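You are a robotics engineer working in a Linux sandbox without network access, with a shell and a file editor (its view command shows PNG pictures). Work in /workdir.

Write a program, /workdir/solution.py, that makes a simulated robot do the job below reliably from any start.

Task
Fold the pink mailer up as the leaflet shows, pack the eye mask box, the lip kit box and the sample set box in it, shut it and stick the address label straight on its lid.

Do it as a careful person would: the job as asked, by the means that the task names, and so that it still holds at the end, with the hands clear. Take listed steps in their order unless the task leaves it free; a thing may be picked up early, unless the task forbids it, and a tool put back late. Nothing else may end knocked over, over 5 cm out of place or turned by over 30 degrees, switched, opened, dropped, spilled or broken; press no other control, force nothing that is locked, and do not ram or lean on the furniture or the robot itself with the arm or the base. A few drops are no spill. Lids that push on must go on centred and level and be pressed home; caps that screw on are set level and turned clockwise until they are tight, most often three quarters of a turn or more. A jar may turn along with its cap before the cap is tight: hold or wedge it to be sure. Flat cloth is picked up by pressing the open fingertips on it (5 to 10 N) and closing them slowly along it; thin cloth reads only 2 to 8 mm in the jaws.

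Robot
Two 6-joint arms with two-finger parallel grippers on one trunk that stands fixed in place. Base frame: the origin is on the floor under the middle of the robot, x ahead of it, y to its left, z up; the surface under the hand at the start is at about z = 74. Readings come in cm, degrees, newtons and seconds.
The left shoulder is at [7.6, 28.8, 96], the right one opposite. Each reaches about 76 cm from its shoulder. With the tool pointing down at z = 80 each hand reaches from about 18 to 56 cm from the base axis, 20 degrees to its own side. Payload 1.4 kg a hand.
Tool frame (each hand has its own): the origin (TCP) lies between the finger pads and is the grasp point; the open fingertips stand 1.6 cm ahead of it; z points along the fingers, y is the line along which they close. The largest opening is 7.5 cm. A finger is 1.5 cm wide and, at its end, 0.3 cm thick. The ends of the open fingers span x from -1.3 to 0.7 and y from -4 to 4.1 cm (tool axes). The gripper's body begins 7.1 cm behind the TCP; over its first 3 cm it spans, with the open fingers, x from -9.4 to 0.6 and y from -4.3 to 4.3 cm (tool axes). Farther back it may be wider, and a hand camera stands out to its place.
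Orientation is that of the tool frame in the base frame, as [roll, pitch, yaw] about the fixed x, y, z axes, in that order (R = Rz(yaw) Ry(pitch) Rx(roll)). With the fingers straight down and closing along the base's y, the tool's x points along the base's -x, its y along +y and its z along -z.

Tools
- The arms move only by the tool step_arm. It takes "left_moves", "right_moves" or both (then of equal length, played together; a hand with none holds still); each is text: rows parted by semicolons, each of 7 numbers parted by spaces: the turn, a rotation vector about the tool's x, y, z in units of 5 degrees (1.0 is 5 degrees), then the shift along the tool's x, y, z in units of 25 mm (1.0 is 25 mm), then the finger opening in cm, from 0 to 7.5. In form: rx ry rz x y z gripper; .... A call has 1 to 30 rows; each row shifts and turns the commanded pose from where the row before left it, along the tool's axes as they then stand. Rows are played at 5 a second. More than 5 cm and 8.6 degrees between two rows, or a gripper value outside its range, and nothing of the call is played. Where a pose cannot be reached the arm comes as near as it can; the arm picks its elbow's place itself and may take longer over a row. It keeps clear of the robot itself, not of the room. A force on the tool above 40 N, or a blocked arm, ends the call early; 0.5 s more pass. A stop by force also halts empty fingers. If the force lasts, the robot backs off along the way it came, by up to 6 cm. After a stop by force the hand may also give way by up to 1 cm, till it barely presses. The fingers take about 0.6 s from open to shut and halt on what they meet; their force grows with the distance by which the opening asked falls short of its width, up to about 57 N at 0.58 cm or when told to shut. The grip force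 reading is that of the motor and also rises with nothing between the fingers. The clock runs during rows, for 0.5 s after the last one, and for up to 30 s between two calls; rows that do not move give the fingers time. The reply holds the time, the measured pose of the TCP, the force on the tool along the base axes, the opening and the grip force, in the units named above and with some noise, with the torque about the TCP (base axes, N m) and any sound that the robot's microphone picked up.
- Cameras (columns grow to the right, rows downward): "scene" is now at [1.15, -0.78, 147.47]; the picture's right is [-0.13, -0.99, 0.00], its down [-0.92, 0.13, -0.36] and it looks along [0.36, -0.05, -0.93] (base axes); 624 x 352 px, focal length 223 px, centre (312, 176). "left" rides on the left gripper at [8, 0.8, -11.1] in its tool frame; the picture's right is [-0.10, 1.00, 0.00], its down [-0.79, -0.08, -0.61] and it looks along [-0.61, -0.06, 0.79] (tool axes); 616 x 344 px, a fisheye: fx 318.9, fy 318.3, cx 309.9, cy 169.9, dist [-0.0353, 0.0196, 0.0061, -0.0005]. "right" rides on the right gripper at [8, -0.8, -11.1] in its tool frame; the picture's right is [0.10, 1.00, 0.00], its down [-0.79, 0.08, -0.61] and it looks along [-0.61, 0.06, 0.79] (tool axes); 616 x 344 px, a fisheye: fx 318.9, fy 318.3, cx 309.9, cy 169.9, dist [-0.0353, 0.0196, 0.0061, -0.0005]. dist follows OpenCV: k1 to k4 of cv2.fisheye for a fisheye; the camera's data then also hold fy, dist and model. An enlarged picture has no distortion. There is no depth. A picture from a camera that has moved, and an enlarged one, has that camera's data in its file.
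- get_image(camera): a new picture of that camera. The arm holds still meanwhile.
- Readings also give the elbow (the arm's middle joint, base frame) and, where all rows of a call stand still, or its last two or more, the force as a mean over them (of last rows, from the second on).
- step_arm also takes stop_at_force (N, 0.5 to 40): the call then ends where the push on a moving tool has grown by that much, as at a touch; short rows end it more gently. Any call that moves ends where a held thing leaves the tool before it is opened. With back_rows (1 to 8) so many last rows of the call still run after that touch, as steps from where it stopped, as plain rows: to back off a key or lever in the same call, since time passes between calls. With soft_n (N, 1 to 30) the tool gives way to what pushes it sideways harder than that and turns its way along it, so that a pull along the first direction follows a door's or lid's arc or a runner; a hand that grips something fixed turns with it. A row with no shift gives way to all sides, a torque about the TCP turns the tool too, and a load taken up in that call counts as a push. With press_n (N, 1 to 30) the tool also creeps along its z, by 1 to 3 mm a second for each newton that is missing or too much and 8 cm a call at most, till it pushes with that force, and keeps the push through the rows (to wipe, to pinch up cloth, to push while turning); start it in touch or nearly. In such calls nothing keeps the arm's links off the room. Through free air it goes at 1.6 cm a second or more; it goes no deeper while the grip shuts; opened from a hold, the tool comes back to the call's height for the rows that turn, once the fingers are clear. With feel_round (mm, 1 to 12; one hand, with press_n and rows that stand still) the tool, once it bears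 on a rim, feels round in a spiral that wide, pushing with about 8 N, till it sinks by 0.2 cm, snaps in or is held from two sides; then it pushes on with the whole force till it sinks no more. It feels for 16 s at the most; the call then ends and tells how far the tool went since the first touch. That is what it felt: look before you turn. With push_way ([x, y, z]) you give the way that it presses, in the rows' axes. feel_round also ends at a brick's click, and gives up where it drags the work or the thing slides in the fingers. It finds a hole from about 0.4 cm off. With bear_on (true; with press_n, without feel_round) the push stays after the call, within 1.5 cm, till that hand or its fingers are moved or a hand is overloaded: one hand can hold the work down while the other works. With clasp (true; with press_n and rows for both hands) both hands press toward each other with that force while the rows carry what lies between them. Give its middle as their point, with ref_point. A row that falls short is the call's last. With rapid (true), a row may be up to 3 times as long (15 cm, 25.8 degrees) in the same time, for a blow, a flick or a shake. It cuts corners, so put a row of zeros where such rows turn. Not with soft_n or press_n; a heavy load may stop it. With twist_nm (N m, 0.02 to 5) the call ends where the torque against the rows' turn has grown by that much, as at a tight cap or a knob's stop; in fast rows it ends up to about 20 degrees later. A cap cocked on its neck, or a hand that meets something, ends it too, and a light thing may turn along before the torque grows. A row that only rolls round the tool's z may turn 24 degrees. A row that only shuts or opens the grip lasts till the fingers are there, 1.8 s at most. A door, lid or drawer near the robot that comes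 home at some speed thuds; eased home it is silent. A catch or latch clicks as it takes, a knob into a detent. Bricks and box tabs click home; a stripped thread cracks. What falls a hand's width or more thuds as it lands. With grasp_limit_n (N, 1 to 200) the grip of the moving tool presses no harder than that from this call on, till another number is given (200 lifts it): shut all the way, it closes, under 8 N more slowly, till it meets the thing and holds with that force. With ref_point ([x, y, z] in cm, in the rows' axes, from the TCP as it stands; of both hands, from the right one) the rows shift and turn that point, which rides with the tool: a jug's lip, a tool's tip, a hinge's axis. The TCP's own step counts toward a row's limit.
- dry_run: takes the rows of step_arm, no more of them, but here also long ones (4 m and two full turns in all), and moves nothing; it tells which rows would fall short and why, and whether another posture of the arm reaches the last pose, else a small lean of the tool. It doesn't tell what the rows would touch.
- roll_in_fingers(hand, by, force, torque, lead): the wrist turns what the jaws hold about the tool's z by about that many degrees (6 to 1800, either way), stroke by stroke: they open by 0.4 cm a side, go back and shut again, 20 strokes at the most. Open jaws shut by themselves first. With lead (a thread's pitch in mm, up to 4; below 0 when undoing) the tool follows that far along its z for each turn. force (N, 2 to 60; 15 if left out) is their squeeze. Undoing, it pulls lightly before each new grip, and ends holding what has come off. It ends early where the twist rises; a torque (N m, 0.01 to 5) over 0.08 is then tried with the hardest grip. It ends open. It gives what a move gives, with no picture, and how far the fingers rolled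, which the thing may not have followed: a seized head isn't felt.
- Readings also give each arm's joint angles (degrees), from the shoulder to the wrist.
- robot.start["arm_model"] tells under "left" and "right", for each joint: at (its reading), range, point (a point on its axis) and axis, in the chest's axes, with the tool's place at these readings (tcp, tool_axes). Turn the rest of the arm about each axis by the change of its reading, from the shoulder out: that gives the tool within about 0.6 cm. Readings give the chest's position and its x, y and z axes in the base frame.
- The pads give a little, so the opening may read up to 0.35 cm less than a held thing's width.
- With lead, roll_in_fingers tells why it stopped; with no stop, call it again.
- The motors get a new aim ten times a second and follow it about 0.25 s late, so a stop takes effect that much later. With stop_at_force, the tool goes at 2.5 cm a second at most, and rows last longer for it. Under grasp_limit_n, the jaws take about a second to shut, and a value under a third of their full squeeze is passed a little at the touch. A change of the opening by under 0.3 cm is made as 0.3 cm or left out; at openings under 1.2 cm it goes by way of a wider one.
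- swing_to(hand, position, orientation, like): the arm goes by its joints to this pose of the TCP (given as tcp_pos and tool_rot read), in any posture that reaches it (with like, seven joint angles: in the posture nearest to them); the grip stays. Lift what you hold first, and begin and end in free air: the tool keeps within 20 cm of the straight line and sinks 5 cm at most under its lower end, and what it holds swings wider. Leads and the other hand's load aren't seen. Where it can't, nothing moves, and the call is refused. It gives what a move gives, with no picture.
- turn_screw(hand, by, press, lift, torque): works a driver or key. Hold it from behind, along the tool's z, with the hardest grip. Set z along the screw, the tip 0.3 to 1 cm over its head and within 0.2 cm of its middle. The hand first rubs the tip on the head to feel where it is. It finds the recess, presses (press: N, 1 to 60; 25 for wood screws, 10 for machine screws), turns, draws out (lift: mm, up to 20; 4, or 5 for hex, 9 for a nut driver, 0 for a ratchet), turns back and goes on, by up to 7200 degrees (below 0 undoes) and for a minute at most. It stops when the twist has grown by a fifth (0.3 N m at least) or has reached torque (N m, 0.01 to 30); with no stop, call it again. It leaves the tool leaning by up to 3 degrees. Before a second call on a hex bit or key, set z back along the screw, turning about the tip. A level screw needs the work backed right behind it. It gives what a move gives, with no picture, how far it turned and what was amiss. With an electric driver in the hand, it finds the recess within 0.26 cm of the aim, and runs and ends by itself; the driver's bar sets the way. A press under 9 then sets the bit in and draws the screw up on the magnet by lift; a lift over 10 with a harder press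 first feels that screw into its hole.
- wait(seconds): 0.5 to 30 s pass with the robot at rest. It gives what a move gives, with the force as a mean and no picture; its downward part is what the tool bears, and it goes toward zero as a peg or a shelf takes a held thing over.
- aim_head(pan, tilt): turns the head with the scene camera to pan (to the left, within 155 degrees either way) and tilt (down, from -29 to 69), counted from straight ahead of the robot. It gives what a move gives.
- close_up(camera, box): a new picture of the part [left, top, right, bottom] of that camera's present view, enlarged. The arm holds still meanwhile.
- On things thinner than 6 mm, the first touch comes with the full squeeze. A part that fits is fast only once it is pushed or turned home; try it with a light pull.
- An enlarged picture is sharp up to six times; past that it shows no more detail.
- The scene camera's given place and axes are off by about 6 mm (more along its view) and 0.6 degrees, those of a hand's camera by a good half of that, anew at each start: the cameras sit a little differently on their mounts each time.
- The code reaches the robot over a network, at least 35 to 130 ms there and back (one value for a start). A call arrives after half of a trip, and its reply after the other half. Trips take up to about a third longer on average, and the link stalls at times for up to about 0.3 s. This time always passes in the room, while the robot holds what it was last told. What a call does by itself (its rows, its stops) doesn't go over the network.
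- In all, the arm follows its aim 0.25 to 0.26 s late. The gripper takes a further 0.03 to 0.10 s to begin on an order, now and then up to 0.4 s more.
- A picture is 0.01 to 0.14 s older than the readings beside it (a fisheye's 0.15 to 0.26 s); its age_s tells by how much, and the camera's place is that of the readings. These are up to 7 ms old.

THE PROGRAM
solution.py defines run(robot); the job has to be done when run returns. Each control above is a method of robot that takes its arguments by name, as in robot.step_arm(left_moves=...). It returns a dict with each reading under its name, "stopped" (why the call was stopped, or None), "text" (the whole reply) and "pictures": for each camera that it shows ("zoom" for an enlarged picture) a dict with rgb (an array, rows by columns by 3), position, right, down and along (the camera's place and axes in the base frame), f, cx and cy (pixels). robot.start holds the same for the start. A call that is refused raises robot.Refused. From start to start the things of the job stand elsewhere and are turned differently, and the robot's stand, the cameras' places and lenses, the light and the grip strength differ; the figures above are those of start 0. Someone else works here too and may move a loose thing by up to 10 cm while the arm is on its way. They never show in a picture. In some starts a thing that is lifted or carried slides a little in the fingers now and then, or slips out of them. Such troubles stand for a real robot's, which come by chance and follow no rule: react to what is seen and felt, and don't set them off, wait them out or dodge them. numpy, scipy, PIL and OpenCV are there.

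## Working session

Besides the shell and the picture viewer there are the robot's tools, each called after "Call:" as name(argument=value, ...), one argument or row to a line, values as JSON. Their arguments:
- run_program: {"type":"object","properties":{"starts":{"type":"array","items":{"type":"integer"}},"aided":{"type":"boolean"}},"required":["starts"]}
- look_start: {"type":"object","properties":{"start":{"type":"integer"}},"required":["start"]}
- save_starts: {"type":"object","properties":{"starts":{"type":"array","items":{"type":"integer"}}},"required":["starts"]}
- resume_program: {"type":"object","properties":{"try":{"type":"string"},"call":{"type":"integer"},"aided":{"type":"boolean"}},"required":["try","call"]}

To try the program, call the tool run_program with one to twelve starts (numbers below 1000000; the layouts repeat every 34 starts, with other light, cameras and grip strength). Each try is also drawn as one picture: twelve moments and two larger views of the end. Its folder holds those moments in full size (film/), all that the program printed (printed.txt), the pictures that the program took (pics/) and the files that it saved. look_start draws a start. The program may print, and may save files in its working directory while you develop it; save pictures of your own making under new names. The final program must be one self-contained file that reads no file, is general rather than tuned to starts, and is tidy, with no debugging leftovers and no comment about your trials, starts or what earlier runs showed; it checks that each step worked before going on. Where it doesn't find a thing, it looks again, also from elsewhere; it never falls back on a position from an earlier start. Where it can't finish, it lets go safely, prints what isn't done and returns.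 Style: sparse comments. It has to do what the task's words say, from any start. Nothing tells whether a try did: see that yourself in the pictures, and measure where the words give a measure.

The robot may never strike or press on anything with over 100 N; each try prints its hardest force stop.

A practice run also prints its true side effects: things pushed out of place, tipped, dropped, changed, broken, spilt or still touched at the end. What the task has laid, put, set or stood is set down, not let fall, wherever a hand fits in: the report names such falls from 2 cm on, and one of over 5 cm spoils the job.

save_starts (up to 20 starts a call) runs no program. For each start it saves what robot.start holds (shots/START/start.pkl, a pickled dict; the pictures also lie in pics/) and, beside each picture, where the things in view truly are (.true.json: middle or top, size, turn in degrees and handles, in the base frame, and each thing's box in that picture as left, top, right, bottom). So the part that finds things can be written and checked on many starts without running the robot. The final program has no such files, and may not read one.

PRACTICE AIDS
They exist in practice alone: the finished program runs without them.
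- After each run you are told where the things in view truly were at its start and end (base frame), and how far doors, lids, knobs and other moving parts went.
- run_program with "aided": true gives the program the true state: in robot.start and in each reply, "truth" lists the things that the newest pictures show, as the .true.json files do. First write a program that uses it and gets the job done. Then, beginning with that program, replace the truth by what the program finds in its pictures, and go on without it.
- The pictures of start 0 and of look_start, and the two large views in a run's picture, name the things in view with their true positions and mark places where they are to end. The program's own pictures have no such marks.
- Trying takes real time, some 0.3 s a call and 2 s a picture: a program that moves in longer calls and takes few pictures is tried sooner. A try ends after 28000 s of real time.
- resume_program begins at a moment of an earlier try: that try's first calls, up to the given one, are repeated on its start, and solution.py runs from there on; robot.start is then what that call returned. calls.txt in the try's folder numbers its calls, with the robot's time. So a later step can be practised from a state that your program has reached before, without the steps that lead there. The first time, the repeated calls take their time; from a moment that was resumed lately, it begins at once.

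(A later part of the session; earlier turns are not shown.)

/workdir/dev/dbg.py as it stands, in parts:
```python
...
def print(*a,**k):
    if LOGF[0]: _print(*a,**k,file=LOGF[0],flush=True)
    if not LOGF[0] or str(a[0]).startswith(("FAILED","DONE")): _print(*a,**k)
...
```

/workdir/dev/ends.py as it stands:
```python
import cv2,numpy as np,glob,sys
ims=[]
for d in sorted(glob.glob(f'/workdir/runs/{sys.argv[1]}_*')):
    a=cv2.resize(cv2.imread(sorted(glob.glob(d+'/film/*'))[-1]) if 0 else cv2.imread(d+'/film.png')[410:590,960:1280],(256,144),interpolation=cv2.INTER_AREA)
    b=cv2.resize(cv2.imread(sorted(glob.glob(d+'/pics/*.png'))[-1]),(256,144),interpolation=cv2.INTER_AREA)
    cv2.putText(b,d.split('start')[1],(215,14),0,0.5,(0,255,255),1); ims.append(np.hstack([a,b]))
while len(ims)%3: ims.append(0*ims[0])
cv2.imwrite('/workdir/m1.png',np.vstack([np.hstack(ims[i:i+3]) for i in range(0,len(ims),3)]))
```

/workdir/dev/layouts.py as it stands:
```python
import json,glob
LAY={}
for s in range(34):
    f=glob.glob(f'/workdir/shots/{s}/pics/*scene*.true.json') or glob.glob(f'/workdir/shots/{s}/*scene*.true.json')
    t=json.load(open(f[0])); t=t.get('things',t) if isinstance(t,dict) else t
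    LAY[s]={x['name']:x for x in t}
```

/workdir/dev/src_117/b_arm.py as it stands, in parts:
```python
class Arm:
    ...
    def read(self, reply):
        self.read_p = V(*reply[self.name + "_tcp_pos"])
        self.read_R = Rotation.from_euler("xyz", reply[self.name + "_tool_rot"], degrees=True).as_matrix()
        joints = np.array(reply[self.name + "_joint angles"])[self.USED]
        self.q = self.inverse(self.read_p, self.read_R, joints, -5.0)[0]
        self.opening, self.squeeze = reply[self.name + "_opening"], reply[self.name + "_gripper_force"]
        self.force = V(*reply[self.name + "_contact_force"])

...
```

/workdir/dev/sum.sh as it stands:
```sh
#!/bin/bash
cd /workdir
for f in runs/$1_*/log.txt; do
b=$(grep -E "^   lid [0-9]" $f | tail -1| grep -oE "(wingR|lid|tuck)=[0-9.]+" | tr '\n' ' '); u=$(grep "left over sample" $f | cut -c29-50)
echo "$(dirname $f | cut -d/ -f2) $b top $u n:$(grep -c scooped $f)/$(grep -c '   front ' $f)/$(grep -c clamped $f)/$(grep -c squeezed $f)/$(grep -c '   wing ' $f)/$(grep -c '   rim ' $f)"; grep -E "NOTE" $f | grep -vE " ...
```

View /workdir/m1.png

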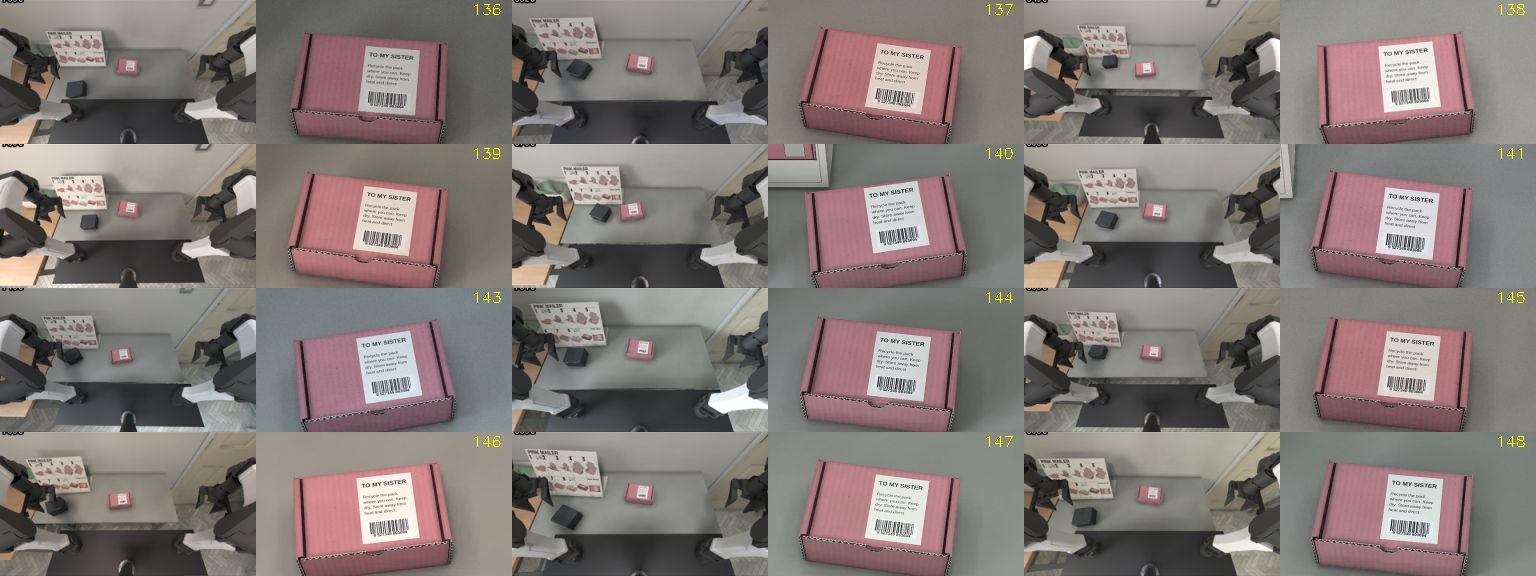

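Call:
run_program(
  starts=[149,150,151,152,153,154,155,156,157,158,159,160],
)

```text
start 149: the program ran to its end; ended at 647 s after 312 calls; force stops 1, the hardest at 43 N; side effects: none; picture: runs/121_start149/film.png
truly, at the start (base frame, cm): pink mailer middle [41.2, 1.5, 74.1], turned -96.0 degrees; eye mask box middle [37.9, -34.9, 74.8], turned 92.0 degrees; pink mailer inside top [41.6, 1.4, 74.3], turned -96.0 degrees; lip kit box middle [46.6, -30.1, 74.8], turned 76.0 degrees; sample set box middle [55.6, -30.7, 74.8], turned -32.0 degrees; address label middle [40.5, 35.6, 81.5], turned -91.0 degrees; label feeder middle [44.1, 35.5, 77.7], turned -91.0 degrees; pink mailer left inner wall middle [43.2, 20.8, 74.1], turned to 0.0 degrees (shut 90.0, open 0.0); mailer leaflet middle [62.1, 40.4, 87.3], turned -89.0 degrees; pink mailer left wall top middle [42.9, 17.4, 74.1], turned to 0.0 degrees (shut 90.0, open 0.0); pink mailer left front ear middle [33.5, 14.0, 74.1], turned to -0.0 degrees (shut 90.0, open 0.0); pink mailer left outer wall middle [42.5, 13.9, 74.1], turned to -0.0 degrees (shut 90.0, open 0.0); pink mailer right inner wall middle [39.1, -17.8, 74.1], turned to 0.0 degrees (shut 90.0, open 0.0); pink mailer left back ear middle [51.3, 12.1, 74.1], turned to 0.0 degrees (shut 90.0, open 0.0)
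truly, at the end (base frame, cm): pink mailer middle [43.3, 6.3, 74.1], turned -84.0 degrees; address label middle [43.6, 5.0, 80.4], turned -84.0 degrees; label feeder middle [44.1, 35.5, 77.7], turned -91.0 degrees; pink mailer left wall top middle [42.4, 15.3, 80.5], turned to 84.6 degrees (shut 90.0, open 0.0); pink mailer left outer wall middle [42.3, 15.6, 77.3], turned to 89.6 degrees (shut 90.0, open 0.0); pink mailer left inner wall middle [42.4, 14.9, 77.4], turned to 94.7 degrees (shut 90.0, open 0.0); pink mailer left lid wing middle [42.6, 14.0, 77.9], turned to 103.0 degrees (shut 90.0, open 0.0); mailer leaflet middle [62.1, 40.4, 87.3], turned -89.0 degrees
truly, parts that move: pink mailer left inner wall turns from 90 (shut) to 0 (open) degrees: 0 at the start, 0 to 107.2 on the way, 94.7 at the end; pink mailer left wall top turns from 90 (shut) to 0 (open) degrees: 0 at the start, 0 to 98.9 on the way, 84.6 at the end; pink mailer left front ear turns from 90 (shut) to 0 (open) degrees: -0 at the start, -0 to 140.9 on the way, 89.5 at the end; pink mailer left outer wall turns from 90 (shut) to 0 (open) degrees: -0 at the start, -0 to 90.4 on the way, 89.6 at the end; pink mailer right inner wall turns from 90 (shut) to 0 (open) degrees: 0 at the start, 0 to 106.7 on the way, 98 at the end; pink mailer left back ear turns from 90 (shut) to 0 (open) degrees: 0 at the start, -0.8 to 156.1 on the way, 89.5 at the end; pink mailer front wall turns from 90 (shut) to 0 (open) degrees: 0 at the start, 0 to 90.9 on the way, 89.4 at the end; pink mailer right front ear turns from 90 (shut) to 0 (open) degrees: -0 at the start, -0 to 172 on the way, 89.5 at the end
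DONE

start 150: the program ran to its end; ended at 626 s after 307 calls; force stops 0; side effects: none; picture: runs/121_start150/film.png
truly, at the start (base frame, cm): pink mailer middle [36.2, 5.7, 74.1], turned -109.0 degrees; eye mask box middle [32.4, -28.8, 74.8], turned -92.0 degrees; pink mailer inside top [36.6, 5.6, 74.3], turned -109.0 degrees; lip kit box middle [55.9, -35.5, 74.8], turned -119.0 degrees; sample set box middle [47.4, -22.1, 74.8], turned 94.0 degrees; address label middle [45.2, 46.8, 81.5], turned -76.0 degrees; pink mailer right inner wall middle [29.7, -12.6, 74.1], turned to 0.0 degrees (shut 90.0, open 0.0); pink mailer right wall top middle [30.9, -9.3, 74.1], turned to 0.0 degrees (shut 90.0, open 0.0); pink mailer right back ear middle [40.7, -8.2, 74.1], turned to 0.0 degrees (shut 90.0, open 0.0); pink mailer right outer wall middle [32.0, -6.1, 74.1], turned to -0.0 degrees (shut 90.0, open 0.0); pink mailer right lid wing middle [49.7, -10.2, 74.1], turned to 0.0 degrees (shut 90.0, open 0.0); pink mailer right front ear middle [23.9, -2.3, 74.1], turned to -0.0 degrees (shut 90.0, open 0.0); pink mailer back wall middle [44.7, 2.7, 74.1], turned to -0.0 degrees (shut 90.0, open 0.0); label feeder middle [48.7, 47.6, 77.7], turned -76.0 degrees; pink mailer lid middle [53.1, -0.2, 74.1], turned to -0.0 degrees (shut 90.0, open 0.0); pink mailer front wall middle [27.7, 8.7, 74.1], turned to 0.0 degrees (shut 90.0, open 0.0)
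truly, at the end (base frame, cm): pink mailer middle [43.9, 6.6, 74.1], turned -82.0 degrees; address label middle [44.2, 4.8, 80.4], turned -81.0 degrees; label feeder middle [48.7, 47.6, 77.7], turned -76.0 degrees; pink mailer left wall top middle [42.5, 15.5, 80.5], turned to 81.9 degrees (shut 90.0, open 0.0); pink mailer left front ear middle [39.3, 15.0, 77.2], turned to 89.5 degrees (shut 90.0, open 0.0); pink mailer left outer wall middle [42.5, 15.8, 77.3], turned to 89.6 degrees (shut 90.0, open 0.0); pink mailer left inner wall middle [42.6, 15.1, 77.4], turned to 97.4 degrees (shut 90.0, open 0.0); pink mailer left lid wing middle [42.8, 14.2, 77.9], turned to 103.1 degrees (shut 90.0, open 0.0)
truly, parts that move: pink mailer right inner wall turns from 90 (shut) to 0 (open) degrees: 0 at the start, 0 to 110.3 on the way, 97 at the end; pink mailer right wall top turns from 90 (shut) to 0 (open) degrees: 0 at the start, 0 to 98.2 on the way, 82.3 at the end; pink mailer right back ear turns from 90 (shut) to 0 (open) degrees: 0 at the start, -0.6 to 151 on the way, 89.5 at the end; pink mailer right outer wall turns from 90 (shut) to 0 (open) degrees: -0 at the start, -2.9 to 90.4 on the way, 89.6 at the end; pink mailer right lid wing turns from 90 (shut) to 0 (open) degrees: 0 at the start, -19.9 to 172 on the way, 103.3 at the end; pink mailer right front ear turns from 90 (shut) to 0 (open) degrees: -0 at the start, -0 to 172 on the way, 89.5 at the end; pink mailer back wall turns from 90 (shut) to 0 (open) degrees: -0 at the start, -1.2 to 137.6 on the way, 90.8 at the end; pink mailer lid turns from 90 (shut) to 0 (open) degrees: -0 at the start, -1.9 to 91.5 on the way, 91.5 at the end
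DONE

start 151: the program ran to its end; ended at 665 s after 309 calls; force stops 0; side effects: none; picture: runs/121_start151/film.png
truly, at the start (base frame, cm): pink mailer middle [35.6, 5.3, 74.1], turned -76.0 degrees; eye mask box middle [36.7, -26.2, 74.8], turned -53.0 degrees; pink mailer inside top [36.0, 5.4, 74.3], turned -76.0 degrees; lip kit box middle [51.4, -26.2, 74.8], turned 109.0 degrees; sample set box middle [55.5, -15.7, 74.8], turned 99.0 degrees; address label middle [33.4, 37.5, 81.5], turned -75.0 degrees; pink mailer left front ear middle [24.2, 14.5, 74.1], turned to -0.0 degrees (shut 90.0, open 0.0); pink mailer front wall middle [26.9, 3.2, 74.1], turned to 0.0 degrees (shut 90.0, open 0.0); pink mailer left outer wall middle [32.7, 17.5, 74.1], turned to -0.0 degrees (shut 90.0, open 0.0); pink mailer left wall top middle [31.8, 20.8, 74.1], turned to 0.0 degrees (shut 90.0, open 0.0); pink mailer left inner wall middle [31.0, 24.2, 74.1], turned to 0.0 degrees (shut 90.0, open 0.0); pink mailer left back ear middle [41.5, 18.7, 74.1], turned to 0.0 degrees (shut 90.0, open 0.0); pink mailer right front ear middle [29.7, -8.1, 74.1], turned to -0.0 degrees (shut 90.0, open 0.0); pink mailer back wall middle [44.4, 7.5, 74.1], turned to -0.0 degrees (shut 90.0, open 0.0); pink mailer right outer wall middle [38.6, -6.8, 74.1], turned to -0.0 degrees (shut 90.0, open 0.0); pink mailer right wall top middle [39.4, -10.2, 74.1], turned to 0.0 degrees (shut 90.0, open 0.0)
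truly, at the end (base frame, cm): pink mailer middle [43.4, 6.2, 74.1], turned -81.0 degrees; address label middle [43.6, 4.1, 80.4], turned -82.0 degrees; label feeder middle [36.8, 38.4, 77.7], turned -75.0 degrees; pink mailer left wall top middle [42.0, 15.1, 80.5], turned to 82.4 degrees (shut 90.0, open 0.0); pink mailer left front ear middle [38.7, 14.6, 77.2], turned to 89.5 degrees (shut 90.0, open 0.0); pink mailer left outer wall middle [42.0, 15.4, 77.3], turned to 89.6 degrees (shut 90.0, open 0.0); pink mailer left inner wall middle [42.1, 14.7, 77.4], turned to 96.9 degrees (shut 90.0, open 0.0); pink mailer left lid wing middle [42.3, 13.7, 77.9], turned to 103.1 degrees (shut 90.0, open 0.0); mailer leaflet middle [65.0, 45.2, 87.3], turned -90.0 degrees
truly, parts that move: pink mailer left front ear turns from 90 (shut) to 0 (open) degrees: -0 at the start, -0 to 160.7 on the way, 89.5 at the end; pink mailer front wall turns from 90 (shut) to 0 (open) degrees: 0 at the start, 0 to 89.6 on the way, 89.4 at the end; pink mailer left outer wall turns from 90 (shut) to 0 (open) degrees: -0 at the start, -0 to 90.5 on the way, 89.6 at the end; pink mailer left wall top turns from 90 (shut) to 0 (open) degrees: 0 at the start, 0 to 98.5 on the way, 82.4 at the end; pink mailer left inner wall turns from 90 (shut) to 0 (open) degrees: 0 at the start, 0 to 106.8 on the way, 96.9 at the end; pink mailer left back ear turns from 90 (shut) to 0 (open) degrees: 0 at the start, -1.1 to 163.6 on the way, 89.5 at the end; pink mailer right front ear turns from 90 (shut) to 0 (open) degrees: -0 at the start, -0 to 172 on the way, 89.5 at the end; pink mailer back wall turns from 90 (shut) to 0 (open) degrees: -0 at the start, -0.8 to 136.5 on the way, 91 at the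 end
DONE

start 152: the program ran to its end; ended at 643 s after 315 calls; force stops 0; side effects: none; picture: runs/121_start152/film.png
truly, at the start (base frame, cm): pink mailer middle [38.5, 1.8, 74.1], turned -108.0 degrees; eye mask box middle [42.0, -28.5, 74.8], turned 6.0 degrees; pink mailer inside top [38.8, 1.6, 74.3], turned -108.0 degrees; lip kit box middle [43.9, -38.6, 74.8], turned -135.0 degrees; sample set box middle [62.3, -21.2, 74.8], turned -142.0 degrees; address label middle [33.3, 36.9, 81.5], turned -114.0 degrees; pink mailer left front ear middle [33.7, 15.6, 74.1], turned to -0.0 degrees (shut 90.0, open 0.0); pink mailer front wall middle [29.9, 4.6, 74.1], turned to 0.0 degrees (shut 90.0, open 0.0); pink mailer left outer wall middle [42.4, 13.6, 74.1], turned to -0.0 degrees (shut 90.0, open 0.0); pink mailer left wall top middle [43.5, 16.9, 74.1], turned to 0.0 degrees (shut 90.0, open 0.0); pink mailer right inner wall middle [32.3, -16.7, 74.1], turned to 0.0 degrees (shut 90.0, open 0.0); pink mailer left inner wall middle [44.6, 20.2, 74.1], turned to 0.0 degrees (shut 90.0, open 0.0); pink mailer right wall top middle [33.4, -13.4, 74.1], turned to 0.0 degrees (shut 90.0, open 0.0); pink mailer right front ear middle [26.3, -6.5, 74.1], turned to -0.0 degrees (shut 90.0, open 0.0); pink mailer left back ear middle [50.6, 10.0, 74.1], turned to 0.0 degrees (shut 90.0, open 0.0); pink mailer right outer wall middle [34.5, -10.1, 74.1], turned to -0.0 degrees (shut 90.0, open 0.0)
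truly, at the end (base frame, cm): pink mailer middle [47.7, 0.3, 74.1], turned -97.0 degrees; address label middle [47.4, -1.7, 80.4], turned -96.0 degrees; label feeder middle [36.6, 35.5, 77.7], turned -114.0 degrees; pink mailer right wall top middle [46.6, -8.7, 80.5], turned to 81.0 degrees (shut 90.0, open 0.0); pink mailer right front ear middle [43.3, -8.3, 77.2], turned to 89.5 degrees (shut 90.0, open 0.0)
truly, parts that move: pink mailer left front ear turns from 90 (shut) to 0 (open) degrees: -0 at the start, -0 to 150.8 on the way, 89.6 at the end; pink mailer front wall turns from 90 (shut) to 0 (open) degrees: 0 at the start, 0 to 89.5 on the way, 89.4 at the end; pink mailer left outer wall turns from 90 (shut) to 0 (open) degrees: -0 at the start, -0 to 90.4 on the way, 89.6 at the end; pink mailer left wall top turns from 90 (shut) to 0 (open) degrees: 0 at the start, 0 to 97.8 on the way, 83.3 at the end; pink mailer right inner wall turns from 90 (shut) to 0 (open) degrees: 0 at the start, 0 to 109.6 on the way, 98.3 at the end; pink mailer left inner wall turns from 90 (shut) to 0 (open) degrees: 0 at the start, 0 to 108.1 on the way, 96 at the end; pink mailer right wall top turns from 90 (shut) to 0 (open) degrees: 0 at the start, 0 to 99.2 on the way, 81 at the end; pink mailer right front ear turns from 90 (shut) to 0 (open) degrees: -0 at the start, -0 to 172 on the way, 89.5 at the end
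DONE

start 153: the program ran to its end; ended at 712 s after 324 calls; force stops 0; side effects: none; picture: runs/121_start153/film.png
truly, at the start (base frame, cm): pink mailer middle [41.2, 6.6, 74.1], turned -66.0 degrees; eye mask box middle [37.4, -18.9, 74.8], turned 92.0 degrees; pink mailer inside top [41.6, 6.7, 74.3], turned -66.0 degrees; lip kit box middle [61.9, -13.1, 74.8], turned -64.0 degrees; sample set box middle [59.2, -24.2, 74.8], turned 10.0 degrees; address label middle [39.7, 45.8, 81.5], turned -56.0 degrees; pink mailer right front ear middle [37.7, -7.6, 74.1], turned to -0.0 degrees (shut 90.0, open 0.0); pink mailer left front ear middle [28.4, 13.6, 74.1], turned to -0.0 degrees (shut 90.0, open 0.0); pink mailer front wall middle [33.0, 3.0, 74.1], turned to 0.0 degrees (shut 90.0, open 0.0); pink mailer left outer wall middle [36.2, 18.0, 74.1], turned to -0.0 degrees (shut 90.0, open 0.0); pink mailer left wall top middle [34.8, 21.2, 74.1], turned to 0.0 degrees (shut 90.0, open 0.0); pink mailer left inner wall middle [33.4, 24.4, 74.1], turned to 0.0 degrees (shut 90.0, open 0.0); pink mailer right outer wall middle [46.2, -4.9, 74.1], turned to -0.0 degrees (shut 90.0, open 0.0); pink mailer right wall top middle [47.6, -8.1, 74.1], turned to 0.0 degrees (shut 90.0, open 0.0); pink mailer right inner wall middle [49.0, -11.2, 74.1], turned to 0.0 degrees (shut 90.0, open 0.0); pink mailer left back ear middle [44.7, 20.8, 74.1], turned to 0.0 degrees (shut 90.0, open 0.0)
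truly, at the end (base frame, cm): address label middle [41.7, 4.3, 80.4], turned -79.0 degrees; label feeder middle [42.7, 47.8, 77.7], turned -56.0 degrees; pink mailer left wall top middle [39.7, 15.0, 80.5], turned to 81.1 degrees (shut 90.0, open 0.0); pink mailer left outer wall middle [39.6, 15.3, 77.3], turned to 89.6 degrees (shut 90.0, open 0.0); pink mailer left inner wall middle [39.8, 14.6, 77.5], turned to 98.2 degrees (shut 90.0, open 0.0); pink mailer left lid wing middle [40.0, 13.7, 77.9], turned to 103.1 degrees (shut 90.0, open 0.0)
truly, parts that move: pink mailer right front ear turns from 90 (shut) to 0 (open) degrees: -0 at the start, -0 to 172 on the way, 89.5 at the end; pink mailer left front ear turns from 90 (shut) to 0 (open) degrees: -0 at the start, -0 to 162.6 on the way, 89.6 at the end; pink mailer front wall turns from 90 (shut) to 0 (open) degrees: 0 at the start, 0 to 89.5 on the way, 89.4 at the end; pink mailer left outer wall turns from 90 (shut) to 0 (open) degrees: -0 at the start, -0 to 90.6 on the way, 89.6 at the end; pink mailer left wall top turns from 90 (shut) to 0 (open) degrees: 0 at the start, 0 to 97.8 on the way, 81.1 at the end; pink mailer left inner wall turns from 90 (shut) to 0 (open) degrees: 0 at the start, 0 to 101.2 on the way, 98.2 at the end; pink mailer right outer wall turns from 90 (shut) to 0 (open) degrees: -0 at the start, -1.5 to 90.4 on the way, 89.6 at the end; pink mailer right wall top turns from 90 (shut) to 0 (open) degrees: 0 at the start, -0.1 to 98.6 on the way, 79.8 at the end
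DONE

start 154: the program ran to its end; ended at 674 s after 327 calls; force stops 0; side effects: none; picture: runs/121_start154/film.png
truly, at the start (base frame, cm): pink mailer middle [34.5, -5.0, 74.1], turned -96.0 degrees; eye mask box middle [49.4, -32.0, 74.8], turned 175.0 degrees; pink mailer inside top [34.9, -5.0, 74.3], turned -96.0 degrees; lip kit box middle [35.8, -50.4, 74.8], turned 131.0 degrees; sample set box middle [28.0, -38.1, 74.8], turned 145.0 degrees; address label middle [29.2, 32.2, 81.5], turned -53.0 degrees; pink mailer right inner wall middle [32.6, -24.3, 74.1], turned to 0.0 degrees (shut 90.0, open 0.0); pink mailer right wall top middle [32.9, -20.9, 74.1], turned to 0.0 degrees (shut 90.0, open 0.0); pink mailer right outer wall middle [33.3, -17.4, 74.1], turned to -0.0 degrees (shut 90.0, open 0.0); pink mailer right front ear middle [24.5, -15.7, 74.1], turned to -0.0 degrees (shut 90.0, open 0.0); pink mailer front wall middle [25.5, -4.1, 74.1], turned to 0.0 degrees (shut 90.0, open 0.0); pink mailer left front ear middle [26.7, 7.4, 74.1], turned to -0.0 degrees (shut 90.0, open 0.0); pink mailer right back ear middle [42.2, -17.4, 74.1], turned to 0.0 degrees (shut 90.0, open 0.0); pink mailer left outer wall middle [35.7, 7.5, 74.1], turned to -0.0 degrees (shut 90.0, open 0.0); pink mailer left wall top middle [36.0, 10.9, 74.1], turned to 0.0 degrees (shut 90.0, open 0.0); pink mailer back wall middle [43.5, -5.9, 74.1], turned to -0.0 degrees (shut 90.0, open 0.0)
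truly, at the end (base frame, cm): pink mailer middle [42.6, 6.0, 74.1], turned -79.0 degrees; address label middle [42.9, 4.2, 80.4], turned -78.0 degrees; label feeder middle [32.0, 34.3, 77.7], turned -53.0 degrees; mailer leaflet middle [56.6, 35.2, 87.3], turned -78.0 degrees; pink mailer left wall top middle [40.8, 14.9, 80.5], turned to 81.3 degrees (shut 90.0, open 0.0); pink mailer left outer wall middle [40.8, 15.2, 77.3], turned to 89.6 degrees (shut 90.0, open 0.0); pink mailer left inner wall middle [40.9, 14.5, 77.5], turned to 98.0 degrees (shut 90.0, open 0.0); pink mailer left lid wing middle [41.2, 13.6, 77.9], turned to 103.1 degrees (shut 90.0, open 0.0)
truly, parts that move: pink mailer right inner wall turns from 90 (shut) to 0 (open) degrees: 0 at the start, 0 to 104.4 on the way, 97.5 at the end; pink mailer right wall top turns from 90 (shut) to 0 (open) degrees: 0 at the start, 0 to 99.1 on the way, 81.8 at the end; pink mailer right outer wall turns from 90 (shut) to 0 (open) degrees: -0 at the start, -2.6 to 90.4 on the way, 89.6 at the end; pink mailer right front ear turns from 90 (shut) to 0 (open) degrees: -0 at the start, -0 to 172 on the way, 89.6 at the end; pink mailer front wall turns from 90 (shut) to 0 (open) degrees: 0 at the start, 0 to 89.5 on the way, 89.4 at the end; pink mailer left front ear turns from 90 (shut) to 0 (open) degrees: -0 at the start, -0 to 156.8 on the way, 89.7 at the end; pink mailer right back ear turns from 90 (shut) to 0 (open) degrees: 0 at the start, -0.9 to 151.7 on the way, 89.5 at the end; pink mailer left outer wall turns from 90 (shut) to 0 (open) degrees: -0 at the start, -0 to 90.5 on the way, 89.6 at the end
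DONE

start 155: the program ran to its end; ended at 652 s after 315 calls; force stops 0; side effects: none; picture: runs/121_start155/film.png
truly, at the start (base frame, cm): pink mailer middle [42.2, 10.4, 74.1], turned -98.0 degrees; eye mask box middle [54.5, -14.0, 74.8], turned 94.0 degrees; pink mailer inside top [42.6, 10.3, 74.3], turned -98.0 degrees; lip kit box middle [43.0, -39.3, 74.8], turned 141.0 degrees; sample set box middle [35.3, -22.7, 74.8], turned -170.0 degrees; address label middle [39.0, 46.6, 81.5], turned -83.0 degrees; pink mailer front wall middle [33.3, 11.7, 74.1], turned to 0.0 degrees (shut 90.0, open 0.0); pink mailer right front ear middle [31.7, 0.2, 74.1], turned to -0.0 degrees (shut 90.0, open 0.0); pink mailer left front ear middle [35.1, 23.2, 74.1], turned to -0.0 degrees (shut 90.0, open 0.0); pink mailer right outer wall middle [40.4, -2.0, 74.1], turned to -0.0 degrees (shut 90.0, open 0.0); pink mailer left outer wall middle [44.1, 22.7, 74.1], turned to -0.0 degrees (shut 90.0, open 0.0); pink mailer right wall top middle [39.9, -5.4, 74.1], turned to 0.0 degrees (shut 90.0, open 0.0); pink mailer back wall middle [51.2, 9.0, 74.1], turned to -0.0 degrees (shut 90.0, open 0.0); pink mailer left wall top middle [44.6, 26.2, 74.1], turned to 0.0 degrees (shut 90.0, open 0.0); pink mailer right inner wall middle [39.4, -8.8, 74.1], turned to 0.0 degrees (shut 90.0, open 0.0); pink mailer right back ear middle [49.3, -2.4, 74.1], turned to 0.0 degrees (shut 90.0, open 0.0)
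truly, at the end (base frame, cm): pink mailer middle [47.5, 0.0, 74.1], turned -99.0 degrees; address label middle [47.2, -1.9, 80.4], turned -98.0 degrees; label feeder middle [42.5, 47.0, 77.7], turned -83.0 degrees; mailer leaflet middle [61.1, 45.1, 87.3], turned -92.0 degrees; pink mailer right wall top middle [46.1, -8.9, 80.5], turned to 80.6 degrees (shut 90.0, open 0.0)
truly, parts that move: pink mailer front wall turns from 90 (shut) to 0 (open) degrees: 0 at the start, 0 to 89.5 on the way, 89.4 at the end; pink mailer right front ear turns from 90 (shut) to 0 (open) degrees: -0 at the start, -0 to 172 on the way, 89.8 at the end; pink mailer left front ear turns from 90 (shut) to 0 (open) degrees: -0 at the start, -0 to 160.2 on the way, 90 at the end; pink mailer right outer wall turns from 90 (shut) to 0 (open) degrees: -0 at the start, -4.5 to 90.4 on the way, 89.6 at the end; pink mailer left outer wall turns from 90 (shut) to 0 (open) degrees: -0 at the start, -0 to 90.6 on the way, 89.6 at the end; pink mailer right wall top turns from 90 (shut) to 0 (open) degrees: 0 at the start, 0 to 99.1 on the way, 80.6 at the end; pink mailer back wall turns from 90 (shut) to 0 (open) degrees: -0 at the start, -1.1 to 136.8 on the way, 91 at the end; pink mailer left wall top turns from 90 (shut) to 0 (open) degrees: 0 at the start, 0 to 97.8 on the way, 83.7 at the end
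DONE

start 156: the program ran to its end; ended at 621 s after 302 calls; force stops 0; side effects: none; picture: runs/121_start156/film.png
truly, at the start (base frame, cm): pink mailer middle [41.3, 9.6, 74.1], turned -104.0 degrees; eye mask box middle [49.4, -19.9, 74.8], turned -33.0 degrees; pink mailer inside top [41.7, 9.5, 74.3], turned -104.0 degrees; lip kit box middle [38.2, -42.9, 74.8], turned -147.0 degrees; sample set box middle [53.9, -28.7, 74.8], turned 179.0 degrees; address label middle [47.1, 39.1, 81.5], turned -87.0 degrees; pink mailer right inner wall middle [36.6, -9.2, 74.1], turned to 0.0 degrees (shut 90.0, open 0.0); pink mailer right wall top middle [37.4, -5.9, 74.1], turned to 0.0 degrees (shut 90.0, open 0.0); pink mailer right outer wall middle [38.3, -2.5, 74.1], turned to -0.0 degrees (shut 90.0, open 0.0); label feeder middle [50.6, 39.2, 77.7], turned -87.0 degrees; pink mailer right back ear middle [47.1, -3.8, 74.1], turned to 0.0 degrees (shut 90.0, open 0.0); pink mailer right front ear middle [29.8, 0.5, 74.1], turned to -0.0 degrees (shut 90.0, open 0.0); pink mailer left front ear middle [35.5, 23.1, 74.1], turned to -0.0 degrees (shut 90.0, open 0.0); pink mailer left inner wall middle [46.0, 28.5, 74.1], turned to 0.0 degrees (shut 90.0, open 0.0); pink mailer left wall top middle [45.2, 25.1, 74.1], turned to 0.0 degrees (shut 90.0, open 0.0); pink mailer right lid wing middle [56.2, -5.0, 74.1], turned to 0.0 degrees (shut 90.0, open 0.0)
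truly, at the end (base frame, cm): pink mailer middle [43.1, 6.3, 74.1], turned -78.0 degrees; address label middle [43.3, 4.6, 80.4], turned -77.0 degrees; label feeder middle [50.6, 39.2, 77.7], turned -87.0 degrees; pink mailer left wall top middle [41.2, 15.2, 80.5], turned to 83.2 degrees (shut 90.0, open 0.0); pink mailer left outer wall middle [41.2, 15.5, 77.3], turned to 89.6 degrees (shut 90.0, open 0.0); pink mailer left inner wall middle [41.3, 14.8, 77.4], turned to 96.1 degrees (shut 90.0, open 0.0); pink mailer left lid wing middle [41.6, 13.9, 77.9], turned to 103.1 degrees (shut 90.0, open 0.0)
truly, parts that move: pink mailer right inner wall turns from 90 (shut) to 0 (open) degrees: 0 at the start, 0 to 100.5 on the way, 98.9 at the end; pink mailer right wall top turns from 90 (shut) to 0 (open) degrees: 0 at the start, 0 to 99.2 on the way, 80.4 at the end; pink mailer right outer wall turns from 90 (shut) to 0 (open) degrees: -0 at the start, -3.4 to 90.4 on the way, 89.6 at the end; pink mailer right back ear turns from 90 (shut) to 0 (open) degrees: 0 at the start, -0.3 to 153.6 on the way, 89.5 at the end; pink mailer right front ear turns from 90 (shut) to 0 (open) degrees: -0 at the start, -0 to 172 on the way, 89.5 at the end; pink mailer left front ear turns from 90 (shut) to 0 (open) degrees: -0 at the start, -0 to 148.1 on the way, 89.5 at the end; pink mailer left inner wall turns from 90 (shut) to 0 (open) degrees: 0 at the start, 0 to 104.7 on the way, 96.1 at the end; pink mailer left wall top turns from 90 (shut) to 0 (open) degrees: 0 at the start, 0 to 98 on the way, 83.2 at the end
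DONE

start 157: the program ran to its end; ended at 669 s after 324 calls; force stops 0; side effects: none; picture: runs/121_start157/film.png
truly, at the start (base frame, cm): pink mailer middle [40.5, -7.6, 74.1], turned -91.0 degrees; eye mask box middle [44.8, -42.8, 74.8], turned -47.0 degrees; pink mailer inside top [40.9, -7.6, 74.3], turned -91.0 degrees; lip kit box middle [52.1, -28.2, 74.8], turned -44.0 degrees; sample set box middle [62.6, -27.4, 74.8], turned -10.0 degrees; address label middle [47.4, 30.6, 81.5], turned -76.0 degrees; pink mailer left front ear middle [31.9, 4.2, 74.1], turned to -0.0 degrees (shut 90.0, open 0.0); pink mailer right inner wall middle [40.0, -27.0, 74.1], turned to 0.0 degrees (shut 90.0, open 0.0); pink mailer right wall top middle [40.1, -23.6, 74.1], turned to 0.0 degrees (shut 90.0, open 0.0); pink mailer right outer wall middle [40.2, -20.1, 74.1], turned to -0.0 degrees (shut 90.0, open 0.0); pink mailer right front ear middle [31.3, -19.0, 74.1], turned to -0.0 degrees (shut 90.0, open 0.0); pink mailer front wall middle [31.5, -7.4, 74.1], turned to -0.0 degrees (shut 90.0, open 0.0); pink mailer left outer wall middle [40.8, 4.9, 74.1], turned to -0.0 degrees (shut 90.0, open 0.0); pink mailer left wall top middle [40.9, 8.4, 74.1], turned to 0.0 degrees (shut 90.0, open 0.0); pink mailer left inner wall middle [41.0, 11.8, 74.1], turned to 0.0 degrees (shut 90.0, open 0.0); pink mailer right back ear middle [49.1, -19.5, 74.1], turned to 0.0 degrees (shut 90.0, open 0.0)
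truly, at the end (base frame, cm): pink mailer middle [43.8, 6.5, 74.1], turned -80.0 degrees; address label middle [44.2, 4.9, 80.4], turned -80.0 degrees; label feeder middle [50.9, 31.5, 77.7], turned -76.0 degrees; pink mailer left wall top middle [42.3, 15.4, 80.5], turned to 79.0 degrees (shut 90.0, open 0.0); pink mailer left front ear middle [39.0, 14.8, 77.2], turned to 89.5 degrees (shut 90.0, open 0.0); pink mailer left outer wall middle [42.2, 15.7, 77.3], turned to 89.7 degrees (shut 90.0, open 0.0); pink mailer left inner wall middle [42.3, 15.0, 77.5], turned to 100.2 degrees (shut 90.0, open 0.0); pink mailer left lid wing middle [42.6, 14.1, 77.9], turned to 103.1 degrees (shut 90.0, open 0.0)
truly, parts that move: pink mailer left front ear turns from 90 (shut) to 0 (open) degrees: -0 at the start, -0 to 149.3 on the way, 89.5 at the end; pink mailer right inner wall turns from 90 (shut) to 0 (open) degrees: 0 at the start, 0 to 111 on the way, 96.2 at the end; pink mailer right wall top turns from 90 (shut) to 0 (open) degrees: 0 at the start, 0 to 98.8 on the way, 83.1 at the end; pink mailer right outer wall turns from 90 (shut) to 0 (open) degrees: -0 at the start, -2.1 to 90.4 on the way, 89.6 at the end; pink mailer right front ear turns from 90 (shut) to 0 (open) degrees: -0 at the start, -0 to 172 on the way, 89.5 at the end; pink mailer front wall turns from 90 (shut) to 0 (open) degrees: -0 at the start, -0 to 89.5 on the way, 89.3 at the end; pink mailer left outer wall turns from 90 (shut) to 0 (open) degrees: -0 at the start, -0 to 90.4 on the way, 89.7 at the end; pink mailer left wall top turns from 90 (shut) to 0 (open) degrees: 0 at the start, 0 to 92.2 on the way, 79 at the end
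DONE

start 158: the program ran to its end; ended at 677 s after 330 calls; force stops 0; side effects: none; picture: runs/121_start158/film.png
truly, at the start (base frame, cm): pink mailer middle [35.6, 2.3, 74.1], turned -107.0 degrees; eye mask box middle [25.6, -27.9, 74.8], turned -86.0 degrees; pink mailer inside top [36.0, 2.2, 74.3], turned -107.0 degrees; lip kit box middle [37.1, -46.8, 74.8], turned 174.0 degrees; sample set box middle [37.2, -33.9, 74.8], turned 27.0 degrees; address label middle [40.7, 33.0, 81.5], turned -60.0 degrees; pink mailer front wall middle [26.9, 4.9, 74.1], turned to 0.0 degrees (shut 90.0, open 0.0); pink mailer left front ear middle [30.3, 16.0, 74.1], turned to -0.0 degrees (shut 90.0, open 0.0); pink mailer right front ear middle [23.7, -6.3, 74.1], turned to -0.0 degrees (shut 90.0, open 0.0); pink mailer left outer wall middle [39.1, 14.3, 74.1], turned to -0.0 degrees (shut 90.0, open 0.0); pink mailer right outer wall middle [32.0, -9.6, 74.1], turned to -0.0 degrees (shut 90.0, open 0.0); pink mailer back wall middle [44.3, -0.2, 74.1], turned to -0.0 degrees (shut 90.0, open 0.0); pink mailer left wall top middle [40.1, 17.7, 74.1], turned to 0.0 degrees (shut 90.0, open 0.0); pink mailer right wall top middle [31.0, -13.0, 74.1], turned to 0.0 degrees (shut 90.0, open 0.0); pink mailer left back ear middle [47.4, 11.0, 74.1], turned to 0.0 degrees (shut 90.0, open 0.0); pink mailer left inner wall middle [41.1, 21.0, 74.1], turned to 0.0 degrees (shut 90.0, open 0.0)
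truly, at the end (base frame, cm): pink mailer middle [44.2, 6.5, 74.1], turned -83.0 degrees; address label middle [44.5, 4.6, 80.4], turned -83.0 degrees; label feeder middle [43.7, 34.8, 77.7], turned -60.0 degrees; pink mailer left wall top middle [43.1, 15.4, 80.5], turned to 83.7 degrees (shut 90.0, open 0.0); pink mailer left front ear middle [39.8, 15.0, 77.2], turned to 89.5 degrees (shut 90.0, open 0.0); pink mailer left outer wall middle [43.1, 15.7, 77.3], turned to 89.6 degrees (shut 90.0, open 0.0); pink mailer left inner wall middle [43.2, 15.0, 77.4], turned to 95.6 degrees (shut 90.0, open 0.0); pink mailer left lid wing middle [43.4, 14.1, 77.9], turned to 103.1 degrees (shut 90.0, open 0.0); mailer leaflet middle [63.4, 36.2, 87.3], turned -90.0 degrees
truly, parts that move: pink mailer front wall turns from 90 (shut) to 0 (open) degrees: 0 at the start, 0 to 89.8 on the way, 89.3 at the end; pink mailer left front ear turns from 90 (shut) to 0 (open) degrees: -0 at the start, -0 to 150.8 on the way, 89.5 at the end; pink mailer right front ear turns from 90 (shut) to 0 (open) degrees: -0 at the start, -0 to 172 on the way, 89.5 at the end; pink mailer left outer wall turns from 90 (shut) to 0 (open) degrees: -0 at the start, -0 to 90.4 on the way, 89.6 at the end; pink mailer right outer wall turns from 90 (shut) to 0 (open) degrees: -0 at the start, -3.3 to 90.4 on the way, 89.6 at the end; pink mailer back wall turns from 90 (shut) to 0 (open) degrees: -0 at the start, -1 to 137.5 on the way, 90.8 at the end; pink mailer left wall top turns from 90 (shut) to 0 (open) degrees: 0 at the start, 0 to 98.4 on the way, 83.7 at the end; pink mailer right wall top turns from 90 (shut) to 0 (open) degrees: 0 at the start, 0 to 98.6 on the way, 81.8 at the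 end
DONE

start 159: the program ran to its end; ended at 648 s after 312 calls; force stops 0; side effects: none; picture: runs/121_start159/film.png
truly, at the start (base frame, cm): pink mailer middle [39.8, 2.9, 74.1], turned -83.0 degrees; eye mask box middle [34.4, -30.7, 74.8], turned -110.0 degrees; pink mailer inside top [40.2, 3.0, 74.3], turned -83.0 degrees; lip kit box middle [35.4, -44.8, 74.8], turned -157.0 degrees; sample set box middle [49.5, -29.1, 74.8], turned 48.0 degrees; address label middle [29.6, 33.4, 81.5], turned -54.0 degrees; pink mailer front wall middle [30.8, 1.8, 74.1], turned to 0.0 degrees (shut 90.0, open 0.0); pink mailer left front ear middle [29.4, 13.3, 74.1], turned to -0.0 degrees (shut 90.0, open 0.0); pink mailer left outer wall middle [38.2, 15.3, 74.1], turned to -0.0 degrees (shut 90.0, open 0.0); pink mailer right front ear middle [32.4, -9.7, 74.1], turned to -0.0 degrees (shut 90.0, open 0.0); pink mailer left wall top middle [37.7, 18.8, 74.1], turned to 0.0 degrees (shut 90.0, open 0.0); pink mailer left inner wall middle [37.3, 22.2, 74.1], turned to 0.0 degrees (shut 90.0, open 0.0); pink mailer right inner wall middle [42.2, -16.3, 74.1], turned to 0.0 degrees (shut 90.0, open 0.0); pink mailer right outer wall middle [41.4, -9.5, 74.1], turned to -0.0 degrees (shut 90.0, open 0.0); pink mailer right wall top middle [41.8, -12.9, 74.1], turned to 0.0 degrees (shut 90.0, open 0.0); pink mailer back wall middle [48.8, 4.1, 74.1], turned to -0.0 degrees (shut 90.0, open 0.0)
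truly, at the end (base frame, cm): pink mailer middle [43.7, 6.4, 74.1], turned -82.0 degrees; address label middle [43.8, 4.5, 80.4], turned -83.0 degrees; label feeder middle [32.5, 35.5, 77.7], turned -54.0 degrees; mailer leaflet middle [57.7, 40.3, 87.3], turned -88.0 degrees; pink mailer left wall top middle [42.5, 15.4, 80.5], turned to 82.6 degrees (shut 90.0, open 0.0); pink mailer left front ear middle [39.2, 14.9, 77.2], turned to 89.5 degrees (shut 90.0, open 0.0); pink mailer left outer wall middle [42.5, 15.7, 77.3], turned to 89.6 degrees (shut 90.0, open 0.0); pink mailer left inner wall middle [42.6, 15.0, 77.4], turned to 96.7 degrees (shut 90.0, open 0.0); pink mailer left lid wing middle [42.8, 14.1, 77.9], turned to 103.1 degrees (shut 90.0, open 0.0)
truly, parts that move: pink mailer front wall turns from 90 (shut) to 0 (open) degrees: 0 at the start, 0 to 91 on the way, 89.3 at the end; pink mailer left front ear turns from 90 (shut) to 0 (open) degrees: -0 at the start, -0 to 143.8 on the way, 89.5 at the end; pink mailer left outer wall turns from 90 (shut) to 0 (open) degrees: -0 at the start, -0 to 90.4 on the way, 89.6 at the end; pink mailer right front ear turns from 90 (shut) to 0 (open) degrees: -0 at the start, -0 to 172 on the way, 89.5 at the end; pink mailer left wall top turns from 90 (shut) to 0 (open) degrees: 0 at the start, 0 to 98.2 on the way, 82.6 at the end; pink mailer left inner wall turns from 90 (shut) to 0 (open) degrees: 0 at the start, 0 to 110.3 on the way, 96.7 at the end; pink mailer right inner wall turns from 90 (shut) to 0 (open) degrees: 0 at the start, 0 to 108.4 on the way, 98.7 at the end; pink mailer right outer wall turns from 90 (shut) to 0 (open) degrees: -0 at the start, -1.7 to 90.4 on the way, 89.6 at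 the end
DONE

start 160: the program ran to its end; ended at 707 s after 342 calls; force stops 0; side effects: none; picture: runs/121_start160/film.png
truly, at the start (base frame, cm): pink mailer middle [34.4, 8.7, 74.1], turned -120.0 degrees; eye mask box middle [35.3, -23.8, 74.8], turned 118.0 degrees; pink mailer inside top [34.8, 8.5, 74.3], turned -120.0 degrees; lip kit box middle [30.0, -38.0, 74.8], turned 23.0 degrees; sample set box middle [54.1, -21.3, 74.8], turned 42.0 degrees; address label middle [34.2, 49.8, 81.5], turned -67.0 degrees; pink mailer front wall middle [26.6, 13.1, 74.1], turned to 0.0 degrees (shut 90.0, open 0.0); pink mailer right front ear middle [20.9, 3.0, 74.1], turned to -0.0 degrees (shut 90.0, open 0.0); pink mailer right outer wall middle [28.2, -2.2, 74.1], turned to -0.0 degrees (shut 90.0, open 0.0); pink mailer right wall top middle [26.5, -5.2, 74.1], turned to 0.0 degrees (shut 90.0, open 0.0); pink mailer left front ear middle [32.4, 23.2, 74.1], turned to -0.0 degrees (shut 90.0, open 0.0); pink mailer back wall middle [42.3, 4.2, 74.1], turned to -0.0 degrees (shut 90.0, open 0.0); pink mailer right inner wall middle [24.8, -8.2, 74.1], turned to 0.0 degrees (shut 90.0, open 0.0); pink mailer left outer wall middle [40.6, 19.5, 74.1], turned to -0.0 degrees (shut 90.0, open 0.0); pink mailer right back ear middle [36.4, -5.8, 74.1], turned to 0.0 degrees (shut 90.0, open 0.0); pink mailer left wall top middle [42.3, 22.6, 74.1], turned to 0.0 degrees (shut 90.0, open 0.0)
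truly, at the end (base frame, cm): pink mailer middle [47.3, 0.5, 74.1], turned -96.0 degrees; address label middle [46.7, -1.4, 80.4], turned -96.0 degrees; label feeder middle [37.4, 51.2, 77.7], turned -67.0 degrees; mailer leaflet middle [61.0, 51.7, 87.3], turned -88.0 degrees; pink mailer right wall top middle [46.3, -8.4, 80.5], turned to 81.7 degrees (shut 90.0, open 0.0)
truly, parts that move: pink mailer front wall turns from 90 (shut) to 0 (open) degrees: 0 at the start, 0 to 89.5 on the way, 89.4 at the end; pink mailer right front ear turns from 90 (shut) to 0 (open) degrees: -0 at the start, -0 to 172 on the way, 89.8 at the end; pink mailer right outer wall turns from 90 (shut) to 0 (open) degrees: -0 at the start, -4.3 to 90.4 on the way, 89.6 at the end; pink mailer right wall top turns from 90 (shut) to 0 (open) degrees: 0 at the start, 0 to 98.8 on the way, 81.7 at the end; pink mailer left front ear turns from 90 (shut) to 0 (open) degrees: -0 at the start, -0 to 162.5 on the way, 90 at the end; pink mailer back wall turns from 90 (shut) to 0 (open) degrees: -0 at the start, -0.6 to 137.4 on the way, 90.8 at the end; pink mailer right inner wall turns from 90 (shut) to 0 (open) degrees: 0 at the start, 0 to 105.2 on the way, 97.6 at the end; pink mailer left outer wall turns from 90 (shut) to 0 (open) degrees: -0 at the start, -0 to 90.5 on the way, 89.6 at the end
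DONE
```

```bash
cd /workdir && dev/sum.sh 121; grep -B4 -A5 "passed its limit" runs/121_start149/log.txt | cut -c1-250; tail -4 runs/121_start153/log.txt; python dev/ends.py 121; python - <<'E'
exec(open('/workdir/dev/layouts.py').read())
print({k:v for k,v in LAY[18].items() if 'leaflet' in k or 'feeder' in k})
E
grep -l "mailer leaflet" shots/{18,52,86,528,562,596}/pics/*.true.json 2>/dev/null | head -2
```

```text
121_start149  top 0.96 [-1.99  2.1   0.8 n:1/2/1/2/2/2
   NOTE 152 stopped in row 2 (right hand): the force on the tool passed its limit at 43 N (the readings are from after the stop); the commanded pose is now the measured o
121_start150  top 0.99 [-1.65  2.27  0.8 n:1/2/1/3/2/2
121_start151  top 0.99 [-1.97  1.71  0.8 n:1/2/1/2/2/2
   NOTE 127 left hand out of reach, approached as far as the arm can: row 7 (row 7: the arm would meet the robot's body; short by 0.4 cm and 0.0 degrees)
121_start152  top 1.0 [-1.88  2.53  0.82 n:1/2/1/3/2/2
121_start153  top 0.92 [-2.25  2.22  0.8 n:1/2/1/2/2/2
121_start154  top 0.99 [-1.86  2.28  0.8 n:1/2/1/3/2/2
121_start155  top 1.0 [-1.78  2.17  0.81 n:1/2/1/3/2/2
121_start156  top 0.91 [-2.    2.53  0.8 n:1/2/1/2/2/2
   NOTE 120 left hand out of reach, approached as far as the arm can: row 7 (row 7: the arm would meet the robot's body; short by 0.8 cm and 0.0 degrees)
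121_start157  top 1.0 [-1.42  1.94  0.81 n:1/2/1/4/2/2
   NOTE 60 right hand out of reach, approached as far as the arm can: row 14 (row 14: the arm would meet the other arm; short by 0.3 cm and 0.0 degrees)
121_start158  top 0.96 [-1.74  2.41  0.8 n:1/2/2/3/2/2
   NOTE 137 left hand out of reach, approached as far as the arm can: row 7 (row 7: the arm would meet the robot's body; short by 0.5 cm and 0.0 degrees)
121_start159  top 0.99 [-1.02  2.11  0.8 n:1/2/1/3/2/2
121_start160  top 1.0 [-2.43  2.18  0.85 n:1/2/1/4/2/2
   SEE 141 lifted 
   SEE 143 under 
   PEEK 145 pressed 
   PEEK 151 low 
   NOTE 152 stopped in row 2 (right hand): the force on the tool passed its limit at 43 N (the readings are from after the stop); the commanded pose is now the measured one
   squeezed 0.85
   NOTE 155 heard: click, click
   PEEK 157 open 
SAVED left_side call 157 t None
STEP right_side
   LOOK 323 (42.2,6.3,-79) moved [-0.2 -0. ] -0 share 0.69/122  lid=95 | 
   LABEL 324 [42.4   4.46 80.58] -78.8 share 1.0 off [-0.16 -0.28  0.01] [-1.37 -1.27  0.01  0.35 -0.05] []
SAVED stick_label call 324 t None
DONE
{}
```

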